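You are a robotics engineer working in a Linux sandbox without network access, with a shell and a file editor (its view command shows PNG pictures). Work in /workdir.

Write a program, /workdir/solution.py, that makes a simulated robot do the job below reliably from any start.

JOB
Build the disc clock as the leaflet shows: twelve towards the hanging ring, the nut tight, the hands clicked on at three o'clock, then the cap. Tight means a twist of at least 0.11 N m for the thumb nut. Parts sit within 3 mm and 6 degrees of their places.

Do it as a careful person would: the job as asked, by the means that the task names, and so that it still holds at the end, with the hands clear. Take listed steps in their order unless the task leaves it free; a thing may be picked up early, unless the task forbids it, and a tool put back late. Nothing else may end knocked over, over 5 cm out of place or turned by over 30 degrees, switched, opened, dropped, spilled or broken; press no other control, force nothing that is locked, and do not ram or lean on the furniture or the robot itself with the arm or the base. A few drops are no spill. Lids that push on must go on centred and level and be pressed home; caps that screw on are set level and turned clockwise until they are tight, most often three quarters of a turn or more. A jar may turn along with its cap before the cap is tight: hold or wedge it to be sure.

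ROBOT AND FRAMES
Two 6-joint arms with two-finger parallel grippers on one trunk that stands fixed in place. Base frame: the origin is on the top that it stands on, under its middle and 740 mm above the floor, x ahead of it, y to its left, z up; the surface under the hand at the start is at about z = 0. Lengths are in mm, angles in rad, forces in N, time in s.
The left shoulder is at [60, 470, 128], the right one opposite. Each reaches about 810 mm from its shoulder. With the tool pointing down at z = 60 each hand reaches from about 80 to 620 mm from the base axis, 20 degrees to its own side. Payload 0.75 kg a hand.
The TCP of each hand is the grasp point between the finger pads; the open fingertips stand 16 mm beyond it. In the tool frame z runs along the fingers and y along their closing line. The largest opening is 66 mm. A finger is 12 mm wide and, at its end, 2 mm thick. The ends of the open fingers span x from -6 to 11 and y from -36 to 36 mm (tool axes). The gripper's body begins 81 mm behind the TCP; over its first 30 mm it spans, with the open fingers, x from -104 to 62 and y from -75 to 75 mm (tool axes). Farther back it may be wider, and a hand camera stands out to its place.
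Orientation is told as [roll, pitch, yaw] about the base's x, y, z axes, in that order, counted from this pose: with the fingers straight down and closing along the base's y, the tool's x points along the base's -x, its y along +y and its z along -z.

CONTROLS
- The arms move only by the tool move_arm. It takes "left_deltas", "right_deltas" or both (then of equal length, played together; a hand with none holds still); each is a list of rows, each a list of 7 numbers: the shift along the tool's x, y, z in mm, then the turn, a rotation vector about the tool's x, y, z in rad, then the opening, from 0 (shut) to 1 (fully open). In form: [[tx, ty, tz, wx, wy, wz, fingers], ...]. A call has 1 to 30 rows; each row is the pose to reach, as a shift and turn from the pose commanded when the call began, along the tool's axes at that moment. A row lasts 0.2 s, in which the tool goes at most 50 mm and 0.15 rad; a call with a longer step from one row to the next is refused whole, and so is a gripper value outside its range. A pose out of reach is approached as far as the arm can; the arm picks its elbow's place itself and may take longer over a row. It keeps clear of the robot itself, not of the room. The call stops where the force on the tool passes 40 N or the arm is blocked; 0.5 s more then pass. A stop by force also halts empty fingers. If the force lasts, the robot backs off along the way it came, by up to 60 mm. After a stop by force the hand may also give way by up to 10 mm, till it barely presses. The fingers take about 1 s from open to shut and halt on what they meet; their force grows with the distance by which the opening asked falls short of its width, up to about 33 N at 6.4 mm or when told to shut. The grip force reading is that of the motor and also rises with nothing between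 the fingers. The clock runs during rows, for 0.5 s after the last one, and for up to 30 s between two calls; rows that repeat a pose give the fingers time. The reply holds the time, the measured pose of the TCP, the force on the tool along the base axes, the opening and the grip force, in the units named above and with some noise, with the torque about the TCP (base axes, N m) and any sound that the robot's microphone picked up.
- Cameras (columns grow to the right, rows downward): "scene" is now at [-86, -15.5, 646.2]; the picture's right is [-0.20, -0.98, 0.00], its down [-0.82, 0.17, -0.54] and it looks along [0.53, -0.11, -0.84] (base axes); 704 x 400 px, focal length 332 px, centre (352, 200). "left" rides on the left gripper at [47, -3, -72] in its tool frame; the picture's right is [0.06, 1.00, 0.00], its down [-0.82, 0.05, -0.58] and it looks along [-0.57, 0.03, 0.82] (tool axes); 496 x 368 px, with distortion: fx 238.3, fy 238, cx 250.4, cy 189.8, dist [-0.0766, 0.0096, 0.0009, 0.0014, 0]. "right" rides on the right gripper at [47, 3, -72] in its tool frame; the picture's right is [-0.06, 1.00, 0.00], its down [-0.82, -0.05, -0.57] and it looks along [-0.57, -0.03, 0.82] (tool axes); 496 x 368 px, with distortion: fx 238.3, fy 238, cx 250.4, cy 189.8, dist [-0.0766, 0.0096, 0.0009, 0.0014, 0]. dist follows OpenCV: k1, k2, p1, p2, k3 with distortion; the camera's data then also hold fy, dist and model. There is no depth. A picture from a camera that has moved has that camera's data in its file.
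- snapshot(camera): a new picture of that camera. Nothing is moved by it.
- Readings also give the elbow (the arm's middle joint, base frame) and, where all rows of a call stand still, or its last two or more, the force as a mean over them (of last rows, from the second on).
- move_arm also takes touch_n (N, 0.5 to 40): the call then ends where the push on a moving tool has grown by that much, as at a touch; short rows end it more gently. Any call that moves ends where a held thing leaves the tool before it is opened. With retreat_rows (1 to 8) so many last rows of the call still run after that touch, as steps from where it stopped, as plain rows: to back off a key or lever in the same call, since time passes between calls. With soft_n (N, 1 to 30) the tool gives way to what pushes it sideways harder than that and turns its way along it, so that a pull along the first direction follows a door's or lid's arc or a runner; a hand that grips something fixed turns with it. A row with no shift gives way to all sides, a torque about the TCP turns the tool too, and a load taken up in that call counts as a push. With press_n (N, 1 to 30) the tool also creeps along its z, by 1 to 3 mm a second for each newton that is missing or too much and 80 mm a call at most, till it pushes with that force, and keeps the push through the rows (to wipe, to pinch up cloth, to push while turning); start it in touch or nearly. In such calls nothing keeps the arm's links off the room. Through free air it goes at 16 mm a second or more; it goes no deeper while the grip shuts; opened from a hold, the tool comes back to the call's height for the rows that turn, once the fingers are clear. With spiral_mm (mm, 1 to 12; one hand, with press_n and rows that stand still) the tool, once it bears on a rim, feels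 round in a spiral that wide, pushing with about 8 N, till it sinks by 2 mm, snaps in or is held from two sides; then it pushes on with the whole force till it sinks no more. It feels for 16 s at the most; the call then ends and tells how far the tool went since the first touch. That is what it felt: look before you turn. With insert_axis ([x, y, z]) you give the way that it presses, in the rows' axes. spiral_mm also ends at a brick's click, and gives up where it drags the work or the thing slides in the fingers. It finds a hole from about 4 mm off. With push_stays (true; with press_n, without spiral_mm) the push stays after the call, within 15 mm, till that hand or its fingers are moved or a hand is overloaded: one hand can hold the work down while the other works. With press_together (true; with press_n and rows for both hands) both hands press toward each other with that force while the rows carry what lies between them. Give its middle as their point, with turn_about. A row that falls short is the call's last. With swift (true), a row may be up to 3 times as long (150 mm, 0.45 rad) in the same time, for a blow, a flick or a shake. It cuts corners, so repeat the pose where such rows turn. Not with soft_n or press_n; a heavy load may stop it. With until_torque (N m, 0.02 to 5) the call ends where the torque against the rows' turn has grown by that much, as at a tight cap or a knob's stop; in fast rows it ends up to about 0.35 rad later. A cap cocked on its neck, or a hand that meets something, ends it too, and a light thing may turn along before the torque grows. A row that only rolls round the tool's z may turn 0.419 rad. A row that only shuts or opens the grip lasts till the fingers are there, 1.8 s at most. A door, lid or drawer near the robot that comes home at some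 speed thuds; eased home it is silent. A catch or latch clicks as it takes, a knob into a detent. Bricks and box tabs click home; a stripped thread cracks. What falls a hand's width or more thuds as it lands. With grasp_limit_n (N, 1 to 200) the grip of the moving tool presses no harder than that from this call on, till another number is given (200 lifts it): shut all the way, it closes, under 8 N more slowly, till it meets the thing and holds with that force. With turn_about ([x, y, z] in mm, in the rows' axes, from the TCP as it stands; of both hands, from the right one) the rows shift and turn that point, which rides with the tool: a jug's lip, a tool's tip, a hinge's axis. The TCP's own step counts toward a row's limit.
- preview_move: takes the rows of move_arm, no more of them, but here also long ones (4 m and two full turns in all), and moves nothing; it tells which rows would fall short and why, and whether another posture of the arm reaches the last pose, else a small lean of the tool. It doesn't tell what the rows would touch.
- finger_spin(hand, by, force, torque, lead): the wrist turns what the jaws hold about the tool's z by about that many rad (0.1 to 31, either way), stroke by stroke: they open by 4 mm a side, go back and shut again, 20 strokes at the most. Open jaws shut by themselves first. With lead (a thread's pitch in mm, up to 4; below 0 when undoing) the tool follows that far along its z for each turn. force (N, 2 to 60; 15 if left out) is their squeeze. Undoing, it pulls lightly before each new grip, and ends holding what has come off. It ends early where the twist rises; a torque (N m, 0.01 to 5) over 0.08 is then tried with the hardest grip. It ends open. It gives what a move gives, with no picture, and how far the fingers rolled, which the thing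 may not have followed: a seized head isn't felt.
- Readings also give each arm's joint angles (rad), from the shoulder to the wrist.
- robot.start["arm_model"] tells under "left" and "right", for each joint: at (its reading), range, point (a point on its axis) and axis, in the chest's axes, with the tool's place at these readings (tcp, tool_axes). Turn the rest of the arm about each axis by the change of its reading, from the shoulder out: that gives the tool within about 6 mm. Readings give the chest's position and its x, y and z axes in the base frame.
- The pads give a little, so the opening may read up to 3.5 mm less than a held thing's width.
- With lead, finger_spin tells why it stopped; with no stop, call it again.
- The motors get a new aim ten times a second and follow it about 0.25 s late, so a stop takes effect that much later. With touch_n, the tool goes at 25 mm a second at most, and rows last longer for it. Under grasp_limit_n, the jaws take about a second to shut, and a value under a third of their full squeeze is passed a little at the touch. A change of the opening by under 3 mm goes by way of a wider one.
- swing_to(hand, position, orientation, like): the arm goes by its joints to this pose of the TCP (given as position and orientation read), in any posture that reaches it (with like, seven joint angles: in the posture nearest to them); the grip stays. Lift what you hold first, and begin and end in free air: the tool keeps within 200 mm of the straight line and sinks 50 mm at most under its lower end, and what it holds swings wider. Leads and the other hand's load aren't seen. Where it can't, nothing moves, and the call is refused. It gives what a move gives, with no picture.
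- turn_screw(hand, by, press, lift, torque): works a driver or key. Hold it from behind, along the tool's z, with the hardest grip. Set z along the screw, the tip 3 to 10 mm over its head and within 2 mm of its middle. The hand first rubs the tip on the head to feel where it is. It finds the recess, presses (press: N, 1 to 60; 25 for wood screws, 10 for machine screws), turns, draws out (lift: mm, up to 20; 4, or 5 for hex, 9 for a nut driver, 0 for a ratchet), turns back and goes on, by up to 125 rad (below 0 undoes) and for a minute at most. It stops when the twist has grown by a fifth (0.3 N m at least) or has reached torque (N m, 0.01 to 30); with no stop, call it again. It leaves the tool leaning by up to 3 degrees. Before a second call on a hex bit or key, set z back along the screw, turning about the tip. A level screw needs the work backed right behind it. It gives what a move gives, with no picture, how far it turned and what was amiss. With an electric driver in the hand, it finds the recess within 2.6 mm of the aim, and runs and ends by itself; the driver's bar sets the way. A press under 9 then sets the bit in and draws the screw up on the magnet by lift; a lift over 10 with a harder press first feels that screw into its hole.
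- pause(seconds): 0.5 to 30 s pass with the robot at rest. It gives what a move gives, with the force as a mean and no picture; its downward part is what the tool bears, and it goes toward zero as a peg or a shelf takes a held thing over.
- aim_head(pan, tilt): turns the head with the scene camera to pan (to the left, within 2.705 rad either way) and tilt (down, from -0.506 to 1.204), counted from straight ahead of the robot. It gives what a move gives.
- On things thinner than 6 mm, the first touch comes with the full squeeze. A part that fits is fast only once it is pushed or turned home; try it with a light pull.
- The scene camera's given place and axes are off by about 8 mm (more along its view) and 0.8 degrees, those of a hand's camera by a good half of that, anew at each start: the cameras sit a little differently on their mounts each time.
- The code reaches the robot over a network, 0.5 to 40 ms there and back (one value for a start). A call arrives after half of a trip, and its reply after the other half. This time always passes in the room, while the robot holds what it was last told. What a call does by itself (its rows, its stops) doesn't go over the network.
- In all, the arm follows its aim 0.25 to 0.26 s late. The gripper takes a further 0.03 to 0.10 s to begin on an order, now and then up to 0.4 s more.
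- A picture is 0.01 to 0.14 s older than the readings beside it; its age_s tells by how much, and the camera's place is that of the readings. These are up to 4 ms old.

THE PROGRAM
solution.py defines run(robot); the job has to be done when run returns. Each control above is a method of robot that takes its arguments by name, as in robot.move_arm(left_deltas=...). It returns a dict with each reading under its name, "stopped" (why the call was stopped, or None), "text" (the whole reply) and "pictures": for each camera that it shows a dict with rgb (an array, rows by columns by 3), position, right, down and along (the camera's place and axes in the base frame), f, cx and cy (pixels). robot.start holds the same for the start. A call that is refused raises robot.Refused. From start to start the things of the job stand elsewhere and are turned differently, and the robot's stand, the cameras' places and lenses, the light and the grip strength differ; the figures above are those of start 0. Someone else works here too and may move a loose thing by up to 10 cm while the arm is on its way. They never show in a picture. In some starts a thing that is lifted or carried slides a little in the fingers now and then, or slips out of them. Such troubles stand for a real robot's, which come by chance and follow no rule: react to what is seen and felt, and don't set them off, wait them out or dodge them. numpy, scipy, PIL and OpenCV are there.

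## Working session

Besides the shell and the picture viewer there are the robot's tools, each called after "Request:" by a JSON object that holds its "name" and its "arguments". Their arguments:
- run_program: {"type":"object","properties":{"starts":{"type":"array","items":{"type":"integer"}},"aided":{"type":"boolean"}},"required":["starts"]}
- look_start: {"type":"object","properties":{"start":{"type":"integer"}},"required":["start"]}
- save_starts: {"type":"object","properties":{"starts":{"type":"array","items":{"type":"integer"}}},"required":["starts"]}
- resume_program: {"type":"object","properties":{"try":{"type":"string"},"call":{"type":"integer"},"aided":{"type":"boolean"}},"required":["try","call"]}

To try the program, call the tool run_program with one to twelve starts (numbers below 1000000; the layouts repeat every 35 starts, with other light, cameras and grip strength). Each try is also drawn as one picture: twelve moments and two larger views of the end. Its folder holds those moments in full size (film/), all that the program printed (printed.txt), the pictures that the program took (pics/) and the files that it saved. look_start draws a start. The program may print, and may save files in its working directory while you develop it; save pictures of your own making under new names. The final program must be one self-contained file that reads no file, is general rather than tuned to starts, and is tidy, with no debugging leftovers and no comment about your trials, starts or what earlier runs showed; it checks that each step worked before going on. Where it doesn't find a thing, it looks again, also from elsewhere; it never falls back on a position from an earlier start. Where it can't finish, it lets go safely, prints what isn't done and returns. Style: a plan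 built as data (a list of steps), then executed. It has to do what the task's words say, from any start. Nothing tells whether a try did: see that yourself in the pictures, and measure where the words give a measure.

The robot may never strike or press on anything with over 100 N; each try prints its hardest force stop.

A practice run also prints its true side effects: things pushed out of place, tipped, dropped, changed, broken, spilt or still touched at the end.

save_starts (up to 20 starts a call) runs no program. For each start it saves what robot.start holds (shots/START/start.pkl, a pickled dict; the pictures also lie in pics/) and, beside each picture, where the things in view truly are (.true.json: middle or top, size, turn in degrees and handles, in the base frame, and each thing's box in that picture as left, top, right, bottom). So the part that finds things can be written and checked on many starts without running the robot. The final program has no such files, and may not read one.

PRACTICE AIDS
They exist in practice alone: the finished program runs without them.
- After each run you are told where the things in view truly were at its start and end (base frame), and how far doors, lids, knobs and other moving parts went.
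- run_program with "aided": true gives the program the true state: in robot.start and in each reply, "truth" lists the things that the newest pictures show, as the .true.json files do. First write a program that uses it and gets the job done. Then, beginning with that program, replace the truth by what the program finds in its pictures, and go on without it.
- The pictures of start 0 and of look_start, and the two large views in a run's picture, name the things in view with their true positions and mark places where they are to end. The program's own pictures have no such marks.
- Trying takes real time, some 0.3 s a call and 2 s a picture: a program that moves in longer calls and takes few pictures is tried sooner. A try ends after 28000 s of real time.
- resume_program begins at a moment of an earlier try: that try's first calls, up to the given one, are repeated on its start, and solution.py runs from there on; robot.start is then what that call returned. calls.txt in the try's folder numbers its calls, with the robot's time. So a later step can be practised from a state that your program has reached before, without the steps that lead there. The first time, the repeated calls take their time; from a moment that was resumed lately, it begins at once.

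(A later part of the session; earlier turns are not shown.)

```bash
cd /workdir && sed -n 195,290p src/b_picture.py; cat src/d_arm.py src/e_parts.py
```

```text
    def __init__(self, picture, views, outline, guess, covariance, reaches):
        x, prior = guess.copy(), np.linalg.inv(covariance)
        nudges = np.diag(np.sqrt(np.diag(covariance)) * 1e-3)
        for reach in reaches:
            now = views(x)
            self.edges = [(name, edge) for name, view in now.items() for edge in outline(name, view)]
            for name, edge in self.edges:
                edge.find(picture, now[name], reach)
            noise = np.concatenate([np.full(len(edge.used), edge.noise) for _, edge in self.edges])
            start, misses = x.copy(), self.misses(picture, now)
            slopes = np.array([(self.misses(picture, views(x + d)) - misses) / d.sum() for d in nudges]).T
            for width in np.geomspace(reach, max(0.35, reach / 6), 6):
                left = misses + slopes @ (x - start)
                weights = 1 / (1 + (left / width) ** 2) ** 2 / (noise * max(1.0, reach / 3)) ** 2
                information = prior + slopes.T @ (slopes * weights[:, None])
                x = x - np.linalg.solve(information, prior @ (x - guess) + slopes.T @ (weights * left))
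        self.x, self.covariance = x, np.linalg.inv(information)
        self.surprise = float((x - guess) @ prior @ (x - guess))
        now = views(x)
        self.hits, self.expected = dict.fromkeys(now, 0), dict.fromkeys(now, 0)
        for name, edge in self.edges:
            self.hits[name] += int((np.abs(edge.misses(picture, now[name])) < 0.9).sum())
            self.expected[name] += edge.expected
        closeness = (1 / (1 + (self.misses(picture, now) / 0.5) ** 2)).sum() / max(sum(self.expected.values()), 25)
        self.merit = closeness - 0.01 * min(self.surprise, 15)

    def misses(self, picture, views):
        return np.concatenate([edge.misses(picture, views[name]) for name, edge in self.edges])

    def share(self, name):
        """The part of a thing's visible outline that was found in place."""
        return self.hits[name] / max(self.expected[name], 1)


class Wall:
    """An upright wall round a shape.

    Its edge is seen at height near where it faces the camera, else at height far; None leaves that side out.
    """

    def __init__(self, shape, near, far, quality=None, contrast=0.2, noise=0.6):
        (self.points, self.normals), self.heights = shape, np.array([far, near], float)
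        self.manner = quality, contrast, noise

    def edge(self, view):
        facing = ((inverse(view)[:2, 3] - self.points) * self.normals).sum(1) > 0
        heights = self.heights[facing.astype(int)]
        use = np.isfinite(heights)
        return Edge(at_height(self.points, heights)[use], at_height(self.normals, 0)[use], *self.manner)


class Post:
    """The two flanks of a thin upright cylinder."""

    def __init__(self, radius, foot, top):
        self.radius, self.heights = radius, np.arange(foot, top, 1.0)

    def edge(self, view):
        flank = np.cross(UP, unit(inverse(view)[:3, 3] * [1, 1, 0]))
        normals = np.repeat([flank, -flank], len(self.heights), axis=0)
        points = self.radius * normals + np.tile(self.heights, 2)[:, None] * UP
        return Edge(points, normals, None, 0.2, 0.6, tangents=np.tile(UP, (len(points), 1)))


class Shape:
    """What a thing looks like from close by: walls and posts in its own frame."""

    def __init__(self, *features):
        self.features = features

    def outline(self, view):
        return [feature.edge(view) for feature in self.features]

    def match(self, picture, eye, guesses, reach):
        """Slides the outline of each guess over the picture, by up to reach pixels across and down.

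        Returns the frames so found, the best first. They are given like eye, the frame of the camera.
        """
        margin, room, found = max(reach), inverse(eye), []
        maps = np.pad(picture.edge_maps * picture.clear, ((0, 0), (margin, margin), (margin, margin)))
        for guess in guesses:
            edges = self.outline(room @ guess)
            total = np.zeros((2 * reach[1] + 1, 2 * reach[0] + 1))
            for edge in edges:
                _, pixels, across = edge.project(picture, room @ guess)
                ways = np.rint(np.arctan2(across[:, 1], across[:, 0]) / (15 * DEG)).astype(int) % 12
                for way, (column, row) in zip(ways, np.rint(pixels).astype(int) + margin - reach):
                    total += maps[way, row:row + total.shape[0], column:column + total.shape[1]]
            row, column = np.unravel_index(total.argmax(), total.shape)
            spots = picture.pixels(placed(room, guess[:3, 3] + np.eye(3, k=-1)))
            shift = np.linalg.lstsq((spots[1:] - spots[0]).T, np.subtract([column, row], reach), rcond=1e-3)[0]
            found.append((total.max(), shifted(guess, np.r_[shift, 0])))
        return [guess for _, guess in sorted(found, key=lambda each: -each[0])]

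    def fit(self, picture, eye, guesses, reach, doubt, tries=1, reaches=(4, 2, 2)):


# ---------------------------------------------------------------- arms

FULL_OPENING, FULL_SQUEEZE = 66.0, 200
PLAY = np.array([0.3, 0.7, 0.45, 0.15, 0.15, 0.25]) * DEG   # how far a joint trails its aim by friction
STIFFNESS = np.array([43, 265, 227, 10, 37, 10.4]) * 1e3    # N mm per rad
DETOUR = np.array([1.0, -1.5, -1.5, 1.5, 1.5, 0.0]) * DEG   # where a repeatable approach starts from
SHOULDER, WRIST = np.eye(6)[[1, 5]]


class Link:
    """The robot's controls. It counts the snaps of fits that are made and the pops of those that come undone."""

    def __init__(self, robot):
        self.robot, self.start = robot, robot.start
        self.snaps = self.pops = 0

    def call(self, control, **arguments):
        try:
            reply = getattr(self.robot, control)(**arguments)
        except self.robot.Refused as refusal:
            raise Trouble(f"{control} was refused ({refusal})") from refusal
        heard = str(reply.get("heard"))
        self.snaps += heard.count("snap")
        self.pops += heard.count("pop")
        return reply

    def snapshot(self, camera):
        return self.call("snapshot", camera=camera)["pictures"][camera]


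class Arm:
    """Moves one arm to frames in the room, allowing for its sag and its friction.

    joints is the posture that the motors read; aim is the posture that they are taken to be told,
    and lead is the share of it that makes up for friction.
    load is the part that the hand carries, if any, and held is that part's frame in the tool's.
    """

    def __init__(self, link, survey, side):
        self.link, self.survey, self.side = link, survey, side
        self.chain = survey.chains[side]
        self.opening, self.load, self.held = FULL_OPENING, None, None
        self.read(link.start)
        self.aim, self.lead = self.at_ease(), np.zeros(6)

    def read(self, reply):
        side = self.side
        self.joints = self.chain.solve(read_tool(reply, side), np.array(reply[side + "_joint angles"])[JOINTS])
        self.width = reply[side + "_gripper_width"]
        self.push_back = reply.get(side + "_mean force", reply[side + "_ft_force"])[2]

    @property
    def tool(self):
        return self.survey.tool(self.side, self.joints)

    def levers(self, joints):
        """How the TCP shifts with each joint."""
        return self.chain.jacobian(joints)[1][:3]

    def sag(self, joints):
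        return np.r_[0, self.levers(joints)[2, 1:3] * [1.15 / 500, 0.2 / 300], 0, 0, 0] * DEG

    def at_ease(self):
        """The aim at which the arm rests where it is."""
        return self.joints + self.sag(self.joints)

    def posture(self, goal):
        """The readings at which the tool is at goal, or None if it is out of reach."""
        away = goal[:3, 3] - self.chain.shoulder
        waist = np.arctan2(away[1], away[0])
        sense = np.sign(self.chain.axes[0, 2])
        near = np.array([sense * waist, 0, 1.6, 0, 1.6, sense * wrapped(waist - tool_yaw(goal))])
        joints = self.survey.joints_for(self.side, goal, near)
        joints[5] = wrapped(joints[5])
        inside = np.all((joints > self.chain.limits[:, 0] + 0.05) & (joints < self.chain.limits[:, 1] - 0.05))
        return joints if inside and length((self.survey.tool(self.side, joints) - goal)[:3, 3]) < 0.5 else None

    def reach(self, goal, above=0.0):
        """The posture for goal, lifted by the shoulder alone, which follows short steps best."""
        joints = self.posture(goal)
        if joints is None:
            raise Trouble(f"the {self.side} hand cannot reach {goal[:3, 3].round()}")
        return joints + SHOULDER * above / self.levers(joints)[2, 1]

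    def frame_at(self, position, roll):
        """The tool pointing down at position, with the wrist at about this roll."""
        away = np.subtract(position, self.chain.shoulder)
        return tool_frame(position, np.arctan2(away[1], away[0]) - roll * np.sign(self.chain.axes[0, 2]))

    def play(self, rows, aim, **options):
        """One call of move_arm, which should end at aim. Returns why it stopped, or None."""
        rows = [[*map(float, row), self.opening / FULL_OPENING] for row in rows]
        reply = self.link.call("move_arm", **{self.side + "_deltas": rows}, **options)
        self.read(reply)
        stopped = reply["stopped"] or next((value for key, value in reply.items() if "out of reach" in key), None)
        self.aim, self.lead = (self.at_ease(), np.zeros(6)) if stopped else (aim, self.lead)
        return stopped

    def send(self, aims, **options):
        origin = inverse(self.chain.forward(self.aim))
        steps = [origin @ self.chain.forward(aim) for aim in aims]
        return self.play([[*step[:3, 3], *turn_vector(step[:3, :3])] for step in steps], aims[-1], **options)

    def follow(self, postures, hold=2, trust=0.6):
        """Leads the joints through postures. trust is how far the outcome corrects the believed aim."""
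        before, aims = self.joints, [self.aim]
        moved = np.abs(np.array(postures) - before).max(0) > 0.5 * DEG
        for joints in postures:
            self.lead = np.clip(self.lead + 3 * (joints - before), -PLAY, PLAY)
            last, aim = aims[-1], joints + self.sag(joints) + self.lead
            step = difference(self.chain.forward(last), self.chain.forward(aim))
            count = int(max(length(step[:3]) / 45, length(step[3:]) / 0.14)) + 1
            aims += [last + (aim - last) * (k + 1) / count for k in range(count)]
            before = joints
        aims = aims[1:] + aims[-1:] * hold
        for first in range(0, len(aims), 30):
            stopped = self.send(aims[first:first + 30])
            if stopped:
                raise Trouble(f"the {self.side} arm was stopped ({stopped})")
        self.aim = self.aim + trust * moved * (self.joints - postures[-1])

    def line(self, goal, step, joints):
        """Postures that take the tool straight from joints to goal, by about step mm a row."""
        start, change = self.survey.tool(self.side, joints)[:3, 3], self.reach(goal) - joints
        turning = max(abs(change[0] - change[5]) + length(change[3:5]) / 2, abs(change[0]))
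        count = int(max(length(goal[:3, 3] - start) / step, turning / 0.11)) + 1
        postures = []
        for share in np.arange(1, count + 1) / count:
            near = joints + share * change
            between = frame(start + share * (goal[:3, 3] - start), self.survey.tool(self.side, near)[:3, :3])
            postures.append(self.survey.joints_for(self.side, between, near))
        return postures

    def go(self, goal, step):
        """A short, straight move, which may touch something."""
        self.follow(self.line(goal, step, self.joints), trust=0)

    def land(self, end, point, tolerance, tries):
        """Comes to a posture from the same side again and again, till point on the tool is on its spot.

        Then all joints but the shoulder are eased, so that they stay where they are.
        """
        spot = placed(self.survey.tool(self.side, end), point)
        for attempt in range(tries):
            self.follow([end + DETOUR * share for share in (0.6, 1, 1, 0.75, 0.5, 0.25, 0)], 2, 1 / (attempt + 1.5))
            if apart(placed(self.tool, point), spot) < tolerance:
                break
        self.lead = self.lead * SHOULDER
        self.glide(np.where(SHOULDER, self.aim, self.at_ease()))

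    def glide(self, aim, rows=1):
        return self.send([self.aim + (aim - self.aim) * min(1, (k + 1) / rows) for k in range(rows + 2)])

    def creep(self, change, rows=1):
        """Asks for this change of posture, whatever the joints have done so far."""
        before, self.lead = self.lead, np.clip(self.lead + 1.5 * change, -PLAY, PLAY)
        return self.glide(self.aim + change + self.lead - before, rows)

    def come_down(self, goal, height):
        """Lands this high over goal and then comes down to it, without overshooting."""
        hover = self.reach(goal @ frame((0, 0, -height)))
        self.land(hover, FINGER_END * UP, 1.0, 3)
        self.creep(self.reach(goal, above=3.0) - hover, int(height / 4))
        for _ in range(4):
            rest = (self.tool - goal)[2, 3]
            if rest < 0.8 or self.push_back > 5:
                break
            self.creep(self.reach(goal) - self.reach(goal, above=min(rest, 3.0)))
        self.push(0)

    def push(self, force):
        """Sets the aims so that the tool, where it stands, presses down with this force. 0 lets the arm rest."""
        give = -force * self.levers(self.joints)[2] / STIFFNESS
        self.lead = np.clip(give, -PLAY, PLAY)
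        return self.glide(self.at_ease() + give + self.lead, 3)

    def wiggle(self, error, size):
        """Scans with forearm and wrist round where the tool would be without error, till it sinks. The push stays."""
        levers = self.levers(self.joints)[:2, 3:5]
        middle = self.joints[3:5] - np.linalg.solve(levers, error[:2])
        swing = size * np.array([2, 1]) / np.linalg.norm(levers, axis=0) + 0.3 * DEG
        aims, self.lead[3:5] = np.tile(self.aim, (30, 1)), 0
        aims[:, 3:5] = middle + swing * np.sin(np.outer(np.minimum(np.arange(1, 31) / 28, 1), [2, 9]) * np.pi)
        height, snaps = self.tool[2, 3], self.link.snaps
        for stretch in np.split(aims, 5):
            self.send(list(stretch))
            if self.tool[2, 3] < height - 1.5 or self.link.snaps > snaps:
                self.glide(np.r_[self.aim[:3], self.joints[3:5], self.aim[5]])
                return

    def roll(self, angle, step=0.4, **options):
        """Turns the wrist alone, clockwise as seen from above. Returns why it stopped, or None."""
        count = int(abs(angle) / step) + 1
        rows = [[0, 0, 0, 0, 0, angle * min(1, (k + 1) / count)] for k in range(count + 2)]
        return self.play(rows, self.aim - WRIST * angle * np.sign(self.chain.axes[5, 2]), **options)

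    def grip(self, opening, squeeze=FULL_SQUEEZE):
        self.opening = float(min(opening, FULL_OPENING))
        self.send([self.aim] * 3, grasp_limit_n=squeeze)

    def look(self):
        picture = Picture(self.side, self.link.snapshot(self.side), self.width)
        self.survey.register(picture, self.joints)
        return picture


# ---------------------------------------------------------------- the parts

PAD_MIDDLE = 3.0                     # where along the tool's x a part is held
SPINDLE_TIP = 73.0
DIAL_RADIUS, DIAL_FACE = 60.0, 38.2
STUDS = [50 * bearing(k * np.pi / 2) for k in range(4)]     # the red one, at twelve, comes first
HOUR_BLADE = [7.5, 25, 36], [2.4, 5, 0]
MINUTE_BLADE = [7.5, 38, 55], [2.3, 3.6, 0]


@dataclass(eq=False)
class Part:
    """A part of the clock. Its frame lies in its underside, on its hole, with x along its blade or to twelve."""

    name: str
    shape: Shape
    probe: Probe
    grips: list                      # frames of the tool in the part's frame
    width: float                     # between the fingers
    radius: float
    height: float
    seat: float                      # the height of its underside in the finished clock
    period: float = 0.0              # the turn after which it is the same again; 0 if it is round
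    direction: float = 0.0           # of its x axis, counted from the ring
    entry: float = SPINDLE_TIP       # the height at which it first meets the work
    droop: float = 0.0               # by which it may tip onto its blade when it lies on something flat
    rest: float = 0.0                # the height of the stand on which it may lie
    clicks: bool = False             # whether it snaps into its place
    straddle: float = 0.0            # the opening at which the fingertips can press on its top
    step: float = 2.5                # by which it is lowered
    slack: float = 4.0               # how far above its seat it may seem to be once it is put on
    hand: str = "right"

    @property
    def extent(self):
        return self.probe.extent - 5


def hole(radius, height):
    return Wall(circle(radius, int(8 + 4 * radius)), height, height)


def grip(tips, degrees, spot=(0, 0, 0), along=PAD_MIDDLE):
    """The tool over spot, with its fingertips at height tips."""
    return tool_frame(spot + UP * (tips + FINGER_END), degrees * DEG) @ frame((-along, 0, 0))


def pitched(tool, angle):
    """The tool, leant about the line between its fingertips."""
    tips = frame((PAD_MIDDLE, 0, FINGER_END))
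    return tool @ tips @ frame((0, 0, 0), turn((0, angle, 0))) @ inverse(tips)


def all_round(tips, along=PAD_MIDDLE):
    return [grip(tips, degrees, along=along) for degrees in range(0, 360, 15)]


def clock_hand(name, outline, bore, quality, contrast, seat, direction):
    return Part(
        name, Shape(Wall(circle(7.45, 28, gap=0.5), 0.3, 8), Wall(blade(*outline, 1.5), 7.3, 8), hole(bore, 8)),
        Probe([Cue(circle(7.5, 6, gap=0.8), 7, (2.5, 5), quality, contrast),
               Cue(blade(*outline, 6), 8, (2.5, 5), quality, contrast)], 2.0, 2 * np.pi),
        [grip(2.5, degrees) for degrees in (0, 180, -20, 20, 160, 200)], width=15, radius=7.5, height=8,
        seat=seat, period=2 * np.pi, direction=direction, droop=7.3 / (outline[0][-1] - 7.5), rest=17,
        clicks=True, straddle=9, slack=6)


MOVEMENT = Part(
    "movement", Shape(Wall(square(27.75, 3, 3), None, 15), Post(4.0, 22, 38), Post(2.75, 41, 48), Post(1.6, 51, 59),
                      Wall(circle(4, 16), 17, None), Wall(circle(2.75, 14), 39, None), Wall(circle(1.6, 10), 48, 60)),
    Probe([Cue(square(28, 3, 11), 8, (7, 9), darkness, 0.6)], 4.0, np.pi / 2),
    [grip(6.0, degrees) for degrees in range(0, 360, 90)], width=56, radius=34, height=16,
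    seat=12, period=np.pi / 2, entry=PLAQUE_TOP, clicks=True, straddle=34, slack=5)
SPACER = Part(
    "spacer", Shape(Wall(circle(16, 48), 0.8, 8.1), hole(4.45, 9)),
    Probe([Cue(circle(16, 16), 4, (5, 6), darkness, 0.45)], 2.5),
    all_round(2.0), width=32, radius=16, height=8, seat=29, straddle=20)
DIAL = Part(
    "dial", Shape(Wall(circle(DIAL_RADIUS, 100), 0, 1.2), *[Wall(circle(5.3, 16, stud[:2]), 1.2, 10.5) for stud in STUDS]),
    Probe([Cue(circle(DIAL_RADIUS, 24), 0, (4, 7), darkness, 0.5),
           Cue(circle(5.3, 8, STUDS[0][:2]), 8, (3, 5), redness, 0.3)], 2.5, 2 * np.pi),
    [grip(3.2, 90 * k + side, stud) for k, stud in enumerate(STUDS) for side in (-90, 90)],
    width=10.6, radius=DIAL_RADIUS, height=11, seat=37, period=2 * np.pi, direction=3.2 * DEG, rest=29.5, straddle=50, hand="left")
WASHER = Part(
    "washer", Shape(Wall(circle(12.4, 40), 0.2, 2, yellowness, 0.12), Wall(circle(4.4, 24), 2, 0.3, blueness, 0.12)),
    Probe([Cue(circle(12.5, 12), 2, (3.5, 4.5), yellowness, 0.3)], 2.0),
    all_round(-3.5), width=25, radius=12.5, height=2, seat=DIAL_FACE, rest=17, step=1.6)
NUT = Part(
    "nut", Shape(Wall(circle(11.75, 40), 9.3, 9.3), hole(4.25, 9.3)),
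    Probe([Cue(circle(12, 12), 8, (3.5, 5), coolness, 0.25), Cue(circle(4, 8), 9, (3.5, 4.5), darkness, 0.4)], 1.5),
    all_round(2.0, along=1.0), width=23.5, radius=12, height=9.3, seat=40.2, slack=13)
HOUR_HAND = clock_hand("hour hand", HOUR_BLADE, 2.9, paleness, 0.4, seat=51, direction=-np.pi / 2)
MINUTE_HAND = clock_hand("minute hand", MINUTE_BLADE, 1.9, yellowness, 0.25, seat=60, direction=0)
CAP = Part(
    "cap", Shape(Wall(circle(6.45, 100), 0.2, None, red_tinge, 0.15, noise=1.5)),
    Probe([Cue(circle(6.5, 10), 7, (3, 6), redness, 0.3)], 2.0),
    all_round(3.0), width=13, radius=6.5, height=11.5, seat=69.3, clicks=True)
```

```bash
cd /workdir && cat src/f_room.py src/g_scout.py
```

```text
# ---------------------------------------------------------------- the room

TABLE = (-40, -560), (480, 420)      # the lowest and the highest x and y at which things are looked for
SIDE_LIMIT = 545.0                   # farther to the left, an upper arm that leans back may meet the wall
UPPER_ARM = 300.0
LEAFLET_FOOT, LEAFLET_HALF, LEAFLET_TOP = 96.0, 210.0, 265.0
RING = np.array([81.0, 0.0, 0.0])
HAND_POINTS = np.array([[x, side * y, z] for side in (-1, 1) for x, y, z in (
    (3, 36, 16), (5, 58, -30), (-20, 75, -81), (20, 75, -81), (42, 42, -81), (62, 12, -81), (62, 12, -125),
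    (-45, 45, -81), (-75, 15, -81), (-104, 12, -81), (-104, 30, -81), (-104, 30, -125))], float)
RAIL_POINTS = HAND_POINTS[np.abs(HAND_POINTS[:, 1]) == 75]


def leaflet_cue():
    """The front of the tent card: its foot and the lower parts of its two sides."""
    rise = np.arange(20, 160, 30.0)
    back = LEAFLET_FOOT * (rise / LEAFLET_TOP - 1)
    points = [(-LEAFLET_FOOT, y) for y in np.linspace(-200, 200, 14)] + [
        (x, side * LEAFLET_HALF) for side in (-1, 1) for x in back]
    normals = [(-1, 0)] * 14 + [(0, side) for side in (-1, 1) for _ in back]
    return Cue((np.array(points), np.array(normals)), np.r_[np.zeros(14), rise, rise], (5, 7), brightness, 0.12)


PROBES = {
    "plaque": Probe([Cue(square(PLAQUE_HALF, 22, 18), 12, (8, 10), purpleness, 0.12)], 4.0, np.pi / 2),
    "board": Probe([Cue(square(BOARD_HALF, 5, 25), 6, (8, 8), warmth, 0.15)], 4.0, np.pi / 2),
    "leaflet": Probe([leaflet_cue()], 3.0),
    "ring": Probe([Cue([half[[0, 1, 2, -3, -2, -1]] for half in circle(10, 14, RING[:2])], 8, (0, 7), yellowness, 0.25)], 2.0),
}


class Room:
    """What is known of the table: where its fixtures are, what is built and what is in the way."""

    def __init__(self, link, survey):
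        self.link, self.survey = link, survey
        self.head = self.leaflet = None
        self.built = []
        self.skew = 0.0              # by which the hands are turned to suit the dial as it has come to lie

    @property
    def plaque(self):
        return self.survey.place("plaque")

    def seat(self, part):
        """The part's frame in the finished clock."""
        return self.plaque @ level_frame(UP * part.seat, part.direction + self.skew * (part.seat > NUT.seat))

    def glance(self, pan=0.0, tilt=1.12):
        """A picture of the head camera, with the leaflet and what is printed on it hidden."""
        if self.head != (pan, tilt):
            self.link.call("aim_head", pan=pan, tilt=tilt)
            self.survey.loosen("scene", np.repeat([3.0, 0.3 * DEG], 3))
            self.head = pan, tilt
        picture = Picture("scene", self.link.snapshot("scene"))
        self.survey.register(picture)
        if self.leaflet is None:
            (score, place), = PROBES["leaflet"].search(picture, ((250, -300), (560, 300)), 0, yaws=np.arange(-0.3, 0.31, 0.03))
            self.leaflet = place if score > 0.62 else None
        self.hide_leaflet(picture)
        return picture

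    def hide_leaflet(self, picture):
        if self.leaflet is not None:
            along, up = (grid.ravel() for grid in np.meshgrid(np.linspace(-1, 1, 22), np.linspace(0, 1, 14)))
            face = np.c_[LEAFLET_FOOT * (up - 1), LEAFLET_HALF * along, LEAFLET_TOP * up]
            picture.hide_body(placed(self.leaflet, face))

    def hide_work(self, picture):
        """Hides the dial or the movement, once it is on the plaque."""
        if self.built:
            radius, height = (DIAL_RADIUS, DIAL_FACE) if DIAL in self.built else (MOVEMENT.radius + 4, SPACER.seat)
            picture.hide_body(placed(self.plaque, at_height(circle(radius, 24)[0], height)))

    def find_landmark(self, name, picture):
        """Looks for plaque or board all over the picture. Of the ways round, the nearest to the known one is taken."""
        (score, place), = PROBES[name].search(picture, TABLE, 0)
        if score > 0.6:
            before = heading(self.survey.place(name))
            self.survey.reset(name, level_frame(place[:3, 3], before + wrapped(heading(place) - before, np.pi / 2)), 15, 4 * DEG)
        return score > 0.6

    def ring_scores(self, picture):
        return np.array([PROBES["ring"].score(picture, turned(self.plaque, k * np.pi / 2)) for k in range(4)])

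    def ground(self, points):
        """The height of what lies under the points."""
        def within(name, half):
            return np.abs(placed(inverse(self.survey.place(name)), points)[..., :2]).max(-1) < half
        height = np.maximum(within("board", BOARD_HALF) * BOARD_TOP, within("plaque", PLAQUE_HALF) * PLAQUE_TOP)
        if DIAL in self.built:
            return np.where(apart(points, self.plaque[:3, 3]) < DIAL_RADIUS, DIAL_FACE, height)
        if MOVEMENT in self.built:
            return np.where(within("plaque", MOVEMENT.width / 2), MOVEMENT.seat + MOVEMENT.height, height)
        return height

    def may_lie(self, points):
        """Where a loose part can be, as against things that look like one."""
        taken = [((0, 0, 0), 60), (placed(self.plaque, RING), 13)]
        taken += [(chain.shoulder, 105) for chain in self.survey.chains.values()]
        if self.built:
            taken.append((self.plaque[:3, 3], 14 if SPACER in self.built else 30))
        if DIAL in self.built:
            taken += [(stud, 10) for stud in placed(self.seat(DIAL), STUDS)]
        return np.all([apart(points, np.array(spot)) > radius for spot, radius in taken], axis=0)

    def resting(self, part, place):
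        """The ways in which the part can lie at about this place: flat, on its stand or against the board's edge."""
        spot, yaw = place[:3, 3] * [1, 1, 0], heading(place)
        around = spot + at_height(circle(5, 8)[0], 0)
        heights = set(self.ground(around).tolist())
        ways = [level_frame(spot + height * UP, yaw) @ frame(UP * part.radius * droop, turn((0, droop, 0)))
                for height in heights for droop in {0, part.droop}]
        if part.rest and (part is DIAL or BOARD_TOP in heights):
            ways.append(level_frame(spot + part.rest * UP, yaw))
        board = self.survey.place("board")
        own = placed(inverse(board), spot)
        beyond = own - np.clip(own, 5 - BOARD_HALF, BOARD_HALF - 5)
        if 0 < length(beyond) < part.radius + 8 and part is not DIAL:
            axis, tilt = np.cross(UP, board[:3, :3] @ unit(beyond)), 0.3
            for _ in range(4):
                tilt = np.arctan2(BOARD_TOP, max(length(beyond) - 7, 0) + part.radius * np.cos(tilt))
            ways += [nudged(level_frame(spot, yaw), np.r_[UP * part.radius * np.sin(angle), axis * angle])
                     for angle in tilt * np.array([0.7, 0.85, 1, 1.2])]
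        return ways

    def gaps(self, arm, joints):
        """The room that the hand leaves to the head's pole, its own base and the leaflet, and the elbow to the wall."""
        tool, shoulder = self.survey.tool(arm.side, joints), arm.chain.shoulder
        points, rail = placed(tool, HAND_POINTS), placed(tool, RAIL_POINTS)
        base = min(apart(points, shoulder).min() - 60, np.maximum(apart(rail, shoulder) - 100, rail[:, 2] - 160).min())
        leaflet = np.inf
        if self.leaflet is not None:
            x, y, z = placed(inverse(self.leaflet), points).T
            front = unit([LEAFLET_TOP, LEAFLET_FOOT]) @ [-x - LEAFLET_FOOT, z]
            leaflet = np.max([front, np.abs(y) - LEAFLET_HALF, z - LEAFLET_TOP], axis=0).min()
        elbow = shoulder[1] + UPPER_ARM * np.sin(joints[1]) * np.sin(joints[0]) * np.sign(arm.chain.axes[0, 2])
        return np.array([apart(points, np.zeros(2)).min() - 28, base, min(leaflet, 99), SIDE_LIMIT - elbow])

    def strain(self, arm, goal, roll=0.0):
        """How awkward it is for the arm to stand at goal, if its wrist should be at about this roll."""
        joints = arm.posture(goal)
        if joints is None:
            return np.inf
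        *hand, elbow = np.maximum(30 - self.gaps(arm, joints), 0)
        return 0.05 * max(hand) ** 2 + 0.3 * elbow + abs(joints[5] - roll) + 30 * max(0, abs(joints[5]) - 2.75)


# ---------------------------------------------------------------- looking about

CARRY = 114.0                        # the height of the TCP at which hand and load pass over everything
PARK = {"left": tool_frame((280, 380, 220), 0), "right": tool_frame((280, -330, 220), 0)}
OPEN_SPACE = {"left": (230, 230, CARRY), "right": (230, -210, CARRY)}
HEAD_POSES = [(0.0, 1.12), (-0.45, 1.0), (0.45, 1.0), (0.0, 0.85)]


class Scout:
    """Takes the hands about the table and finds things on it."""

    def __init__(self, robot):
        link = self.link = Link(robot)
        self.survey = Survey(robot.start)
        self.room = Room(link, self.survey)
        self.arms = {side: Arm(link, self.survey, side) for side in PARK}
        self.ring_votes = np.zeros(4)
        self.first_glance, self.sought = None, set()
        self.laid = {}               # where parts have left the hand

    def travel(self, arm, goal):
        """Up, across and down to goal, by the first way that has room enough."""
        start, end, room = arm.tool, arm.reach(goal), self.room
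        towards = unit((goal - start)[:3, 3] * [1, 1, 0])
        detour = [arm.frame_at(OPEN_SPACE[arm.side], joints[5]) for joints in (arm.joints, end)]
        wanted = np.minimum(np.minimum(room.gaps(arm, arm.joints), room.gaps(arm, end)) - 2, 15)
        best = -np.inf, None
        for slant, between in ((0, []), (0, detour), (60, []), (60, detour)):
            rise = [raised(start, min(CARRY, start[2, 3] + 16)), raised(shifted(start, slant * towards), CARRY)]
            postures = [arm.joints]
            try:
                for corner in rise * int(start[2, 3] < CARRY - 4) + between + [raised(goal, CARRY), goal]:
                    step = difference(self.survey.tool(arm.side, postures[-1]), corner)
                    if length(step[:3]) + 50 * length(step[3:]) > 1:
                        postures += arm.line(corner, 16.0 if corner is goal else 26.0, postures[-1])
                        postures.append(postures[-1])
            except Trouble:
                continue
            spare = min((room.gaps(arm, joints) - wanted).min() for joints in postures)
            if spare > best[0]:
                best = spare, postures
            if spare >= 0:
                break
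        if best[1] is None:
            raise Trouble(f"there is no way for the {arm.side} hand to {goal[:3, 3].round()}")
        arm.follow(best[1], hold=3)

    def park(self, arm):
        if apart(arm.tool[:3, 3], PARK[arm.side][:3, 3]) > 20 or arm.tool[2, 3] < 180:
            self.travel(arm, PARK[arm.side])

    def use(self, side):
        """The arm of this side, with the other one out of its way."""
        self.park(self.arms["left" if side == "right" else "right"])
        return self.arms[side]

    def approach(self, arm, spot, height, roll=0.0, back=0.0):
        """Goes to a comfortable place from which the hand's camera sees spot."""
        def tool(each, more):
            return arm.frame_at(spot * [1, 1, 0] + height * UP, each) @ frame((back + more, 0, 0))

        choices = [(tool(each, more), penalty) for each in np.arange(-2.5, 2.6, 0.25)
                   for more, penalty in ((0, 0), (25, 2), (-25, 3), (-50, 8))]
        self.travel(arm, min(choices, key=lambda choice: self.room.strain(arm, choice[0], roll) + choice[1])[0])

    def view(self, arm, spot, height, roll=0.0, back=0.0):
        self.approach(arm, spot, height, roll, back)
        return self.look(arm)

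    def look(self, arm):
        """A picture of the hand's camera, placed by the landmarks."""
        picture = arm.look()
        clear = picture.clear.copy()
        if arm.load:
            picture.hide_body(placed(picture.tool @ arm.held, at_height(circle(arm.load.radius + 2, 24)[0], 0)))
        self.room.hide_work(picture)
        if self.survey.sight_landmarks(picture):
            self.glance()
            self.survey.sight_landmarks(picture)
        picture.clear = clear
        return picture

    def glance(self, pose=HEAD_POSES[0]):
        """A picture of the head camera. Plaque and board are found anew if they are not where they were."""
        picture = self.room.glance(*pose)
        for arm in self.arms.values():
            picture.hide_body(placed(arm.tool, HAND_POINTS))
        lost = (set(LANDMARKS) - self.survey.known).union(self.survey.sight_landmarks(picture))
        if [name for name in sorted(lost) if self.room.find_landmark(name, picture)]:
            self.survey.sight_landmarks(picture)
        return picture

    def take_bearings(self):
        for arm in self.arms.values():
            arm.opening = FULL_OPENING
            self.travel(arm, PARK[arm.side])
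        for pose in HEAD_POSES:
            self.first_glance = self.glance(pose)
            if self.survey.known == set(LANDMARKS) and self.room.leaflet is not None:
                break
        if self.survey.known != set(LANDMARKS):
            raise Trouble("the plaque or the parts board is not to be seen")

    def calibrate(self, side, views):
        """Shows the landmarks to a hand's camera. Each view names one, a height and a roll of the wrist."""
        arm, sightings = self.use(side), 0
        arm.opening = FULL_OPENING
        for name, height, roll in views:
            self.approach(arm, self.survey.place(name)[:3, 3], height, roll, back=35)
            if side not in self.survey.mounted:
                self.survey.measure_fingers(Picture(side, self.link.snapshot(side), arm.width))
            picture = self.look(arm)
            sightings += name in picture.landmarks
            if "plaque" in picture.landmarks:
                self.ring_votes = np.maximum(self.ring_votes, self.room.ring_scores(picture))
        if side not in self.survey.mounted or sightings < len(views) - 1:
            raise Trouble(f"the {side} hand's camera could not be matched with the table")

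    def find_ring(self):
        """Turns the plaque's frame so that its x axis points to the hanging ring."""
        arm = self.use("right")
        for k in range(5):
            second, first = np.sort(self.ring_votes)[-2:]
            if first > max(0.5, second + 0.25):
                self.survey.x[self.survey.index["plaque"][2]] += self.ring_votes.argmax() * np.pi / 2
                return
            if k < 4:
                picture = self.view(arm, placed(turned(self.room.plaque, k * np.pi / 2), RING), CARRY, back=20)
                self.ring_votes[k] = self.room.ring_scores(picture)[k]
        raise Trouble("the hanging ring is not to be seen")

    def candidates(self, arm, part, allowed):
        """Where the part may be: where it left the hand, then what pictures from more and more places suggest."""
        def search(picture, area, height, count, least):
            found = part.probe.search(picture, area, height, allowed, count=count)
            return [place for score, place in found if score > least]

        def on_table(picture, count, least):
            self.room.hide_leaflet(picture)
            self.room.hide_work(picture)
            return search(picture, TABLE, part.rest or BOARD_TOP / 2, count, least)

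        if part in self.laid:
            last = self.laid.pop(part)
            yield last
            yield from on_table(self.view(arm, last[:3, 3], 140, back=20), 2, 0.45)
        if part.name not in self.sought:
            self.sought.add(part.name)
            self.survey.register(self.first_glance)
            yield from on_table(self.first_glance, 1, 0.5)
        self.park(arm)
        yield from on_table(self.glance(), 3, 0.42)
        board, plaque = self.survey.place("board")[:3, 3], self.room.plaque[:3, 3]
        yield from search(self.view(arm, plaque, 140, back=20), (plaque[:2] - 80, plaque[:2] + 80),
                          self.room.ground(placed(self.room.plaque, RING / 2)), 3, 0.45)
        spots = {"right": [board, board + [0, -130, 0], board + [-120, 0, 0], board + [130, -80, 0]],
                 "left": [plaque + [0, 150, 0], plaque + [120, 250, 0]]}
        for spot in spots[arm.side]:
            yield from on_table(self.view(arm, spot, 150, back=20), 3, 0.35)
        self.park(arm)
        for pose in HEAD_POSES[1:]:
            yield from on_table(self.glance(pose), 3, 0.35)

    def find(self, arm, part):
        """Returns the part's frame and the close picture that shows it. A spot is looked at from two sides at most."""
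        def looks(points):
            return sum(apart(points, spot) < 15 for spot in refuted)

        def allowed(points):
            free = self.room.may_lie(points) | (part is DIAL)
            return free & (apart(points, arm.chain.shoulder) < 590) & (looks(points) < 2)

        arm.opening, refuted = FULL_OPENING, []
        for rough in self.candidates(arm, part, allowed):
            spot = rough[:3, 3]
            picture = self.view(arm, spot, max(100, self.room.ground(spot) + 90, 60 + 1.3 * part.radius),
                                roll=2.0 * looks(spot), back=part.radius // 30 * 8)
            (score, near), = part.probe.search(picture, (spot[:2] - 30, spot[:2] + 30), spot[2], allowed)
            for start in [near] * (score > 0.35) + [rough]:
                place = self.locate(part, picture, start, 12)
                if place is not None and (part is not DIAL or part.probe.score(picture, place) > 0.62):
                    return place, picture
            refuted.append(spot)
        raise Trouble(f"the {part.name} is not to be found")

    def locate(self, part, picture, rough, spread, seen=False):
        """The part's frame in a close picture, if it is about at rough, turned by up to spread degrees.

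        Each way in which it can lie is tried; if it was seen before, also just as it is in rough.
        """
        turns = np.arange(-spread, spread + 1, 3) * DEG if part.period else [0]
        ray, fits = placed(rough, UP * part.height / 2) - picture.camera[:3, 3], []
        for way in self.room.resting(part, rough) + [rough] * seen:
            way = shifted(way, ray * [1, 1, 0] * (way - rough)[2, 3] / ray[2])
            tilt = 0.02 if lean(way) < 0.1 else 0.04
            fit = part.shape.fit(picture, picture.camera, [turned(way, angle) for angle in turns], (14, 14),
                                 [2, 2, 1, tilt, tilt, 0.05], tries=2)
            fits.append((fit.merit + 0.04 * (0 < part.rest == way[2, 3]), fit))
        if part is DIAL and max(fit.quality for _, fit in fits) < 0.7:
            slants = [np.r_[0, 0, 15 - rough[2, 3], 0.25 * bearing(angle)] for angle in np.arange(8) * np.pi / 4]
            for slant in slants + [np.eye(6)[2] * (height - rough[2, 3]) for height in (8, 20)]:
                way = nudged(level_frame(rough[:3, 3] + ray * [1, 1, 0] * slant[2] / ray[2], heading(rough)), slant)
                fit = part.shape.fit(picture, picture.camera, [turned(way, angle) for angle in turns], (14, 14),
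                                     [4, 4, 6, 0.1, 0.1, 0.08], reaches=(8, 6, 4, 2, 2))
                fits.append((fit.merit, fit))
        fit = max(fits, key=lambda each: each[0])[1]
        colours = part.probe.score(picture, fit.frame)
        return fit.frame if fit.quality > 0.55 and colours > 0 and fit.quality + colours / 2 > 0.8 else None

    def inspect(self, arm, part):
        """Looks at the clock from above. Returns the part's frame if it shows there, and the picture."""
        arm.opening = FULL_OPENING
        picture = self.view(arm, self.room.plaque[:3, 3], CARRY, roll=arm.joints[5], back=15)
        if "plaque" not in picture.landmarks:
            raise Trouble("the plaque does not show under the hand")
        seat = self.room.seat(part)
        guesses = [turned(seat, angle * DEG) for angle in (range(-18, 19, 3) if part.period else [0])]
        if part.radius > 30:
            fit = part.shape.fit(picture, picture.camera, guesses, (7, 7), [2, 2, 1, 0.05, 0.05, 0.05])
        else:
            guesses = [shifted(guess, lift * UP) for guess in guesses
                       for lift in np.arange(0, SPINDLE_TIP + 1 - part.seat, 1.5)]
            fit = part.shape.fit(picture, picture.camera, guesses, (2, 2), [0.7, 0.7, 1.5, 0.03, 0.03, 0.05], tries=3)
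        return (fit.frame if fit.quality > 0.45 else None), picture
```

```bash
cd /workdir && sed -n 1,260p src/h_builder.py
```

```text
# ---------------------------------------------------------------- the work

EASY_REACH = 548.0                   # from the right shoulder to the plaque's middle
HELD_UP = 3.0                        # the force reading above which a part that is lowered has met something
NUT_STROKE = 2.35                    # the wrist rolls from minus this to plus this
CLICK_FORCES = 3, 5, 7, 10, 13
TRIAL_TWISTS = 0.2, 0.2, 0.18, 0.17  # N m, well over the 0.11 that count as tight
LIGHT_SQUEEZE = 16                   # N
POCKET_NECK = 16.5                   # below this height the movement is past the pocket's bevelled rim


class Builder(Scout):
    """Fetches and mounts the parts."""

    def __init__(self, robot):
        super().__init__(robot)
        self.offered = []            # the parts that were brought to the clock
        self.origin = None           # where the part in hand was taken
        self.missed = []             # where the tool has just failed to take a part
        self.doubts = []             # what could not be made sure of

    def draw_plaque_near(self):
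        """Pulls the plaque by its pocket towards the right arm, if that could hardly reach it."""
        plaque, shoulder = self.room.plaque, self.arms["right"].chain.shoulder
        way = (shoulder - plaque[:3, 3]) * [1, 1, 0]
        if length(way) < EASY_REACH + 8:
            return
        arm, shift = self.use("left"), unit(way) * min(length(way) - EASY_REACH, 44)
        start = min((level_frame(plaque[:3, 3], np.arctan2(way[1], way[0])) @ grip(15.5, side) for side in (-90, 90)),
                    key=lambda tool: self.room.strain(arm, tool))
        arm.opening = 20
        self.travel(arm, shifted(start, 15 * UP))
        for stretch in (0, length(shift) + 15, length(shift) + 8):
            arm.go(shifted(start, unit(way) * stretch), 5)
        self.survey.reset("plaque", shifted(plaque, shift), 8, 8 * DEG)
        self.let_go(arm)
        arm.opening = FULL_OPENING
        self.view(arm, self.room.plaque[:3, 3], 130, back=35)
        if apart(self.room.plaque[:3, 3], shoulder) > EASY_REACH + 25:
            raise Trouble("the plaque is too far from the right arm")

    # ------------------------------------------------------------ taking parts

    def upright(self, part, place):
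        """The frame by which the hand goes. A round part that leans is taken from straight above."""
        if part.period and 3.5 * DEG < lean(place) < 25 * DEG:
            return place
        return level_frame(placed(place, UP * part.height / 2) - UP * part.height / 2, heading(place))

    def dip(self, part, tool):
        """How far the fingertips would reach into what lies under them."""
        tips = placed(tool, [[x, y * part.width / 2, FINGER_END] for x in (-3, 10) for y in (-1.4, -1, 1, 1.4)])
        return max(0, (self.room.ground(tips) + 0.3 - tips[:, 2]).max())

    def grasp(self, part, place, grip):
        """The tool's frame for this grip. For a round part that lies flat, the fingertips stay above the ground."""
        tool = self.upright(part, place) @ grip
        flat = not part.period and place[2, 3] < self.room.ground(place[:3, 3]) + 4
        return shifted(tool, UP * self.dip(part, tool) * flat)

    def choose_grip(self, arm, part, place, picture):
        """The grip that has room at the fingertips and suits the arm both here and at the clock.

        Beside something tall the hand may lean. A grip that has missed is shunned.
        """
        room = self.room
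        beside = [[x, side * (part.width / 2 + y), FINGER_END - 2]
                  for x in range(-5, 13, 2) for y in range(4, 15, 2) for side in (-1, 1)]

        def cost(grip):
            tool, end = self.grasp(part, place, grip), room.seat(part) @ grip
            total = room.strain(arm, tool) + room.strain(arm, shifted(tool, 25 * UP)) + 80 * lean(grip)
            total += 12 * sum(length(difference(tool, each)[3:]) < 0.4 for each in self.missed)
            total += 8 * max(0, self.dip(part, self.upright(part, place) @ grip) - 2.5)
            if part.period > np.pi:
                total += room.strain(arm, end) + room.strain(arm, raised(end, CARRY))
                total += 8 * abs(np.sin(tool_yaw(grip))) * (part is not DIAL)
            else:
                total += 150 * picture.clutter(placed(tool, beside))
            if not part.period and lean(place) > 10 * DEG:
                total += 300 * (place[:3, 2] @ tool[:3, 1] / np.sin(lean(place))) ** 2
            return total

        best = min(part.grips, key=cost)
        if cost(best) > 25:
            best = min([best] + [pitched(grip, angle * DEG) for grip in part.grips for angle in (-18, 18)], key=cost)
        if cost(best) == np.inf:
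            raise Trouble(f"the {part.name} is out of reach")
        return best

    def pick_up(self, arm, part, place, picture):
        """Takes the part that the picture shows at about this place, and lifts it a little."""
        arm.opening = min(part.width + 15, FULL_OPENING)
        for _ in range(2):
            rough, grip = place, self.choose_grip(arm, part, place, picture)
            tool = self.grasp(part, rough, grip)
            self.missed.append(tool)
            self.travel(arm, tool @ frame((0, 0, -part.height - 12)))
            self.missed.pop()
            place = self.locate(part, self.look(arm), rough, 3, seen=True)
            if place is None:
                raise Trouble(f"the {part.name} is no longer where it was seen")
            if not part.period:
                place = turned(place, heading(rough) - heading(place))
            if length(place[:3, 2] - rough[:3, 2]) < 0.2:
                break
        tool = self.grasp(part, place, grip)
        self.missed.append(tool)
        arm.come_down(tool, part.height + 4)
        held = inverse(arm.tool) @ place
        held[1, 3] = (inverse(tool) @ place)[1, 3]
        arm.grip(0)
        self.survey.loosen("board", [1, 1, 0.5 * DEG])
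        if abs(arm.width + 1 - part.width) > 3.5:
            raise Trouble(f"the fingers did not get hold of the {part.name}")
        arm.load, arm.held, self.origin, self.missed = part, held, place, []
        arm.go(tool @ frame((0, 0, -14)), 4)
        self.check_hold(arm, arm.look(), first=True)

    def check_hold(self, arm, picture, first=False):
        """Finds in the picture where the load sits in the fingers. After the first time it can only have slid."""
        part, mount, pinch = arm.load, self.survey.mount(arm.side), frame((PAD_MIDDLE, 0, FINGER_END - 3))

        def slid(sinks, pitches=(0,), yaws=(0,)):
            return [pinch @ frame(sink * UP, turn((0, pitch * DEG, yaw * DEG))) @ inverse(pinch) @ arm.held
                    for sink in sinks for pitch in pitches for yaw in (yaws if part.period > np.pi else (0,))]

        self.check_width(arm)
        fit = part.shape.fit(picture, mount, slid([0], yaws=range(-9, 10, 3)), (3, 8) if first else (0, 0),
                             [1.2 if first else 0.35, 0.5, 1.0, 0.015, 0.03, 0.05])
        if fit.quality < 0.7:
            groups = [slid([sink], pitches) for sink in range(-2, 12, 2) for pitches in ([0], range(-30, 31, 5))]
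            groups += [slid([sink], yaws=range(-44, 45, 2)) for sink in (0, 3) if part.period > np.pi]
            other = max((part.shape.fit(picture, mount, guesses, (3, 4), [0.8, 0.6, 1.0, 0.015, 0.06, 0.05])
                         for guesses in groups), key=lambda each: each.merit)
            fit = other if other.quality > max(0.6, fit.quality + 0.2) else fit
        if fit.quality < 0.4:
            raise Trouble(f"the {part.name} does not show in the fingers")
        arm.held = fit.frame
        if lean(arm.held) > (12 if part.period else 7) * DEG:
            raise Trouble(f"the {part.name} does not sit straight in the fingers")

    def carries(self, arm):
        """Tells whether the hand has a load. If that has slipped out, the spot is noted."""
        if arm.load and arm.width < arm.load.width - 5:
            self.note_parting(arm, arm.tool)
        return arm.load is not None

    def note_parting(self, arm, tool):
        lying = tool @ arm.held
        spot = lying[:3, 3] * [1, 1, 0]
        self.laid[arm.load], arm.load = level_frame(spot + self.room.ground(spot) * UP, heading(lying)), None

    def check_width(self, arm):
        part = arm.load
        if not self.carries(arm):
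            raise Trouble(f"the {part.name} slipped out of the fingers")

    def lay_down(self, arm):
        """Puts the load on a free, flat spot near where it was taken."""
        part, room, home = arm.load, self.room, self.origin[:3, 3]
        if apart(home, room.plaque[:3, 3]) < PLAQUE_HALF:
            home = np.array(OPEN_SPACE[arm.side])
        picture = self.view(arm, home, CARRY, roll=arm.joints[5])
        self.check_width(arm)
        here, best = arm.tool, (np.inf, None)
        middle = placed(here @ arm.held, UP * part.height / 2)
        above = max(here[2, 3] - middle[2] + part.height / 2, FINGER_END) + 0.5
        disc = at_height(np.vstack([circle(radius, 16)[0] for radius in np.linspace(3, part.extent + 12, 6)]), 0)
        for shift in np.vstack([at_height(circle(distance, 12)[0], 0) for distance in (10, 35, 60, 85, 120)]):
            area = middle * [1, 1, 0] + shift + disc
            ground = room.ground(area)
            if np.ptp(ground) == 0 and ground[0] <= BOARD_TOP and room.may_lie(area).all():
                tool = shifted(here, shift + UP * (ground[0] + above - here[2, 3]))
                cost = 200 * picture.clutter(area + ground[0] * UP) + room.strain(arm, tool)
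                cost += length(shift) / 20 + 4 * (ground[0] == 0)
                best = min(best, (cost, tool), key=lambda each: each[0])
        if best[1] is None:
            raise Trouble(f"there is no free spot for the {part.name}")
        hover = part.extent * np.sin(lean(arm.held)) + 8
        self.travel(arm, shifted(best[1], (hover + 8) * UP))
        arm.come_down(best[1], hover)
        self.note_parting(arm, best[1])
        self.let_go(arm)

    def let_go(self, arm):
        """Stops pressing, opens the fingers a little and lifts them."""
        arm.load = None
        if abs(arm.push_back) > HELD_UP:
            arm.push(0)
        if arm.opening == 0:
            arm.grip(arm.width + 11)
        arm.go(shifted(arm.tool, 18 * UP), 5)

    def recover(self):
        """After trouble: lays down what is carried and lifts the hands."""
        for arm in self.arms.values():
            if self.carries(arm):
                self.lay_down(arm)
            elif arm.tool[2, 3] < CARRY - 20:
                self.let_go(arm)

    def clear_hands(self):
        for arm in self.arms.values():
            self.park(arm)

    # ------------------------------------------------------------ mounting parts

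    def mount(self, part, finish=None):
        """Fetches the part, puts it on the clock and checks that it is there. finish is done before letting go."""
        arm = self.use(part.hand)
        place, picture = self.inspect(arm, part) if part in self.offered else (None, None)
        if not self.is_placed(part, place):
            self.pick_up(arm, part, *((place, picture) if place is not None else self.find(arm, part)))
            self.put_on(arm, part)
            if finish:
                finish(self, arm)
            self.let_go(arm)
            place, _ = self.inspect(arm, part)
        if not self.is_placed(part, place):
            raise Trouble(f"the {part.name} is not in its place")
        self.secure(arm, part)
        self.room.built.append(part)

    def is_placed(self, part, place):
        if place is None:
            return False
        off = inverse(self.room.seat(part)) @ place
        return (length(off[:2, 3]) < 5 and off[2, 3] < part.slack and lean(off) < 6 * DEG
                and abs(heading(off)) < 5.5 * DEG)

    def put_on(self, arm, part):
        """Carries the load to the clock and lowers it into its place."""
        def goal(height, spin):
            return shifted(turned(self.room.seat(part), spin), UP * (height - part.seat)) @ inverse(arm.held)

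        def strain(spin):
            return sum(self.room.strain(arm, raised(goal(part.seat, spin), height), -NUT_STROKE * (part is NUT))
                       for height in (0, CARRY))

        def posture(height):
            return arm.reach(goal(min(height, part.entry - 1), spin), above=max(height - part.entry + 1, 0))

        spin = min(np.arange(0, 2 * np.pi - 0.01, part.period or 15 * DEG), key=strain)
        self.offered.append(part)
        for _ in range(5):
            self.travel(arm, raised(goal(part.entry + 12, spin), CARRY - 14))
            picture = self.look(arm)
            self.check_hold(arm, picture)
            if "plaque" in picture.landmarks and apart(arm.tool[:3, 3], goal(0, spin)[:3, 3]) < 9:
                arm.follow(arm.line(goal(part.entry + 12, spin), 8, arm.joints), trust=0)
                arm.land(posture(part.entry + 4), arm.held[:3, 3], 0.6, 6)
                if self.is_as_believed(arm):
                    break
        else:
            raise Trouble(f"the {part.name} cannot be brought over its place")
        self.survey.loosen("plaque", [2, 2, 2 * DEG])
        if part is NUT:
```

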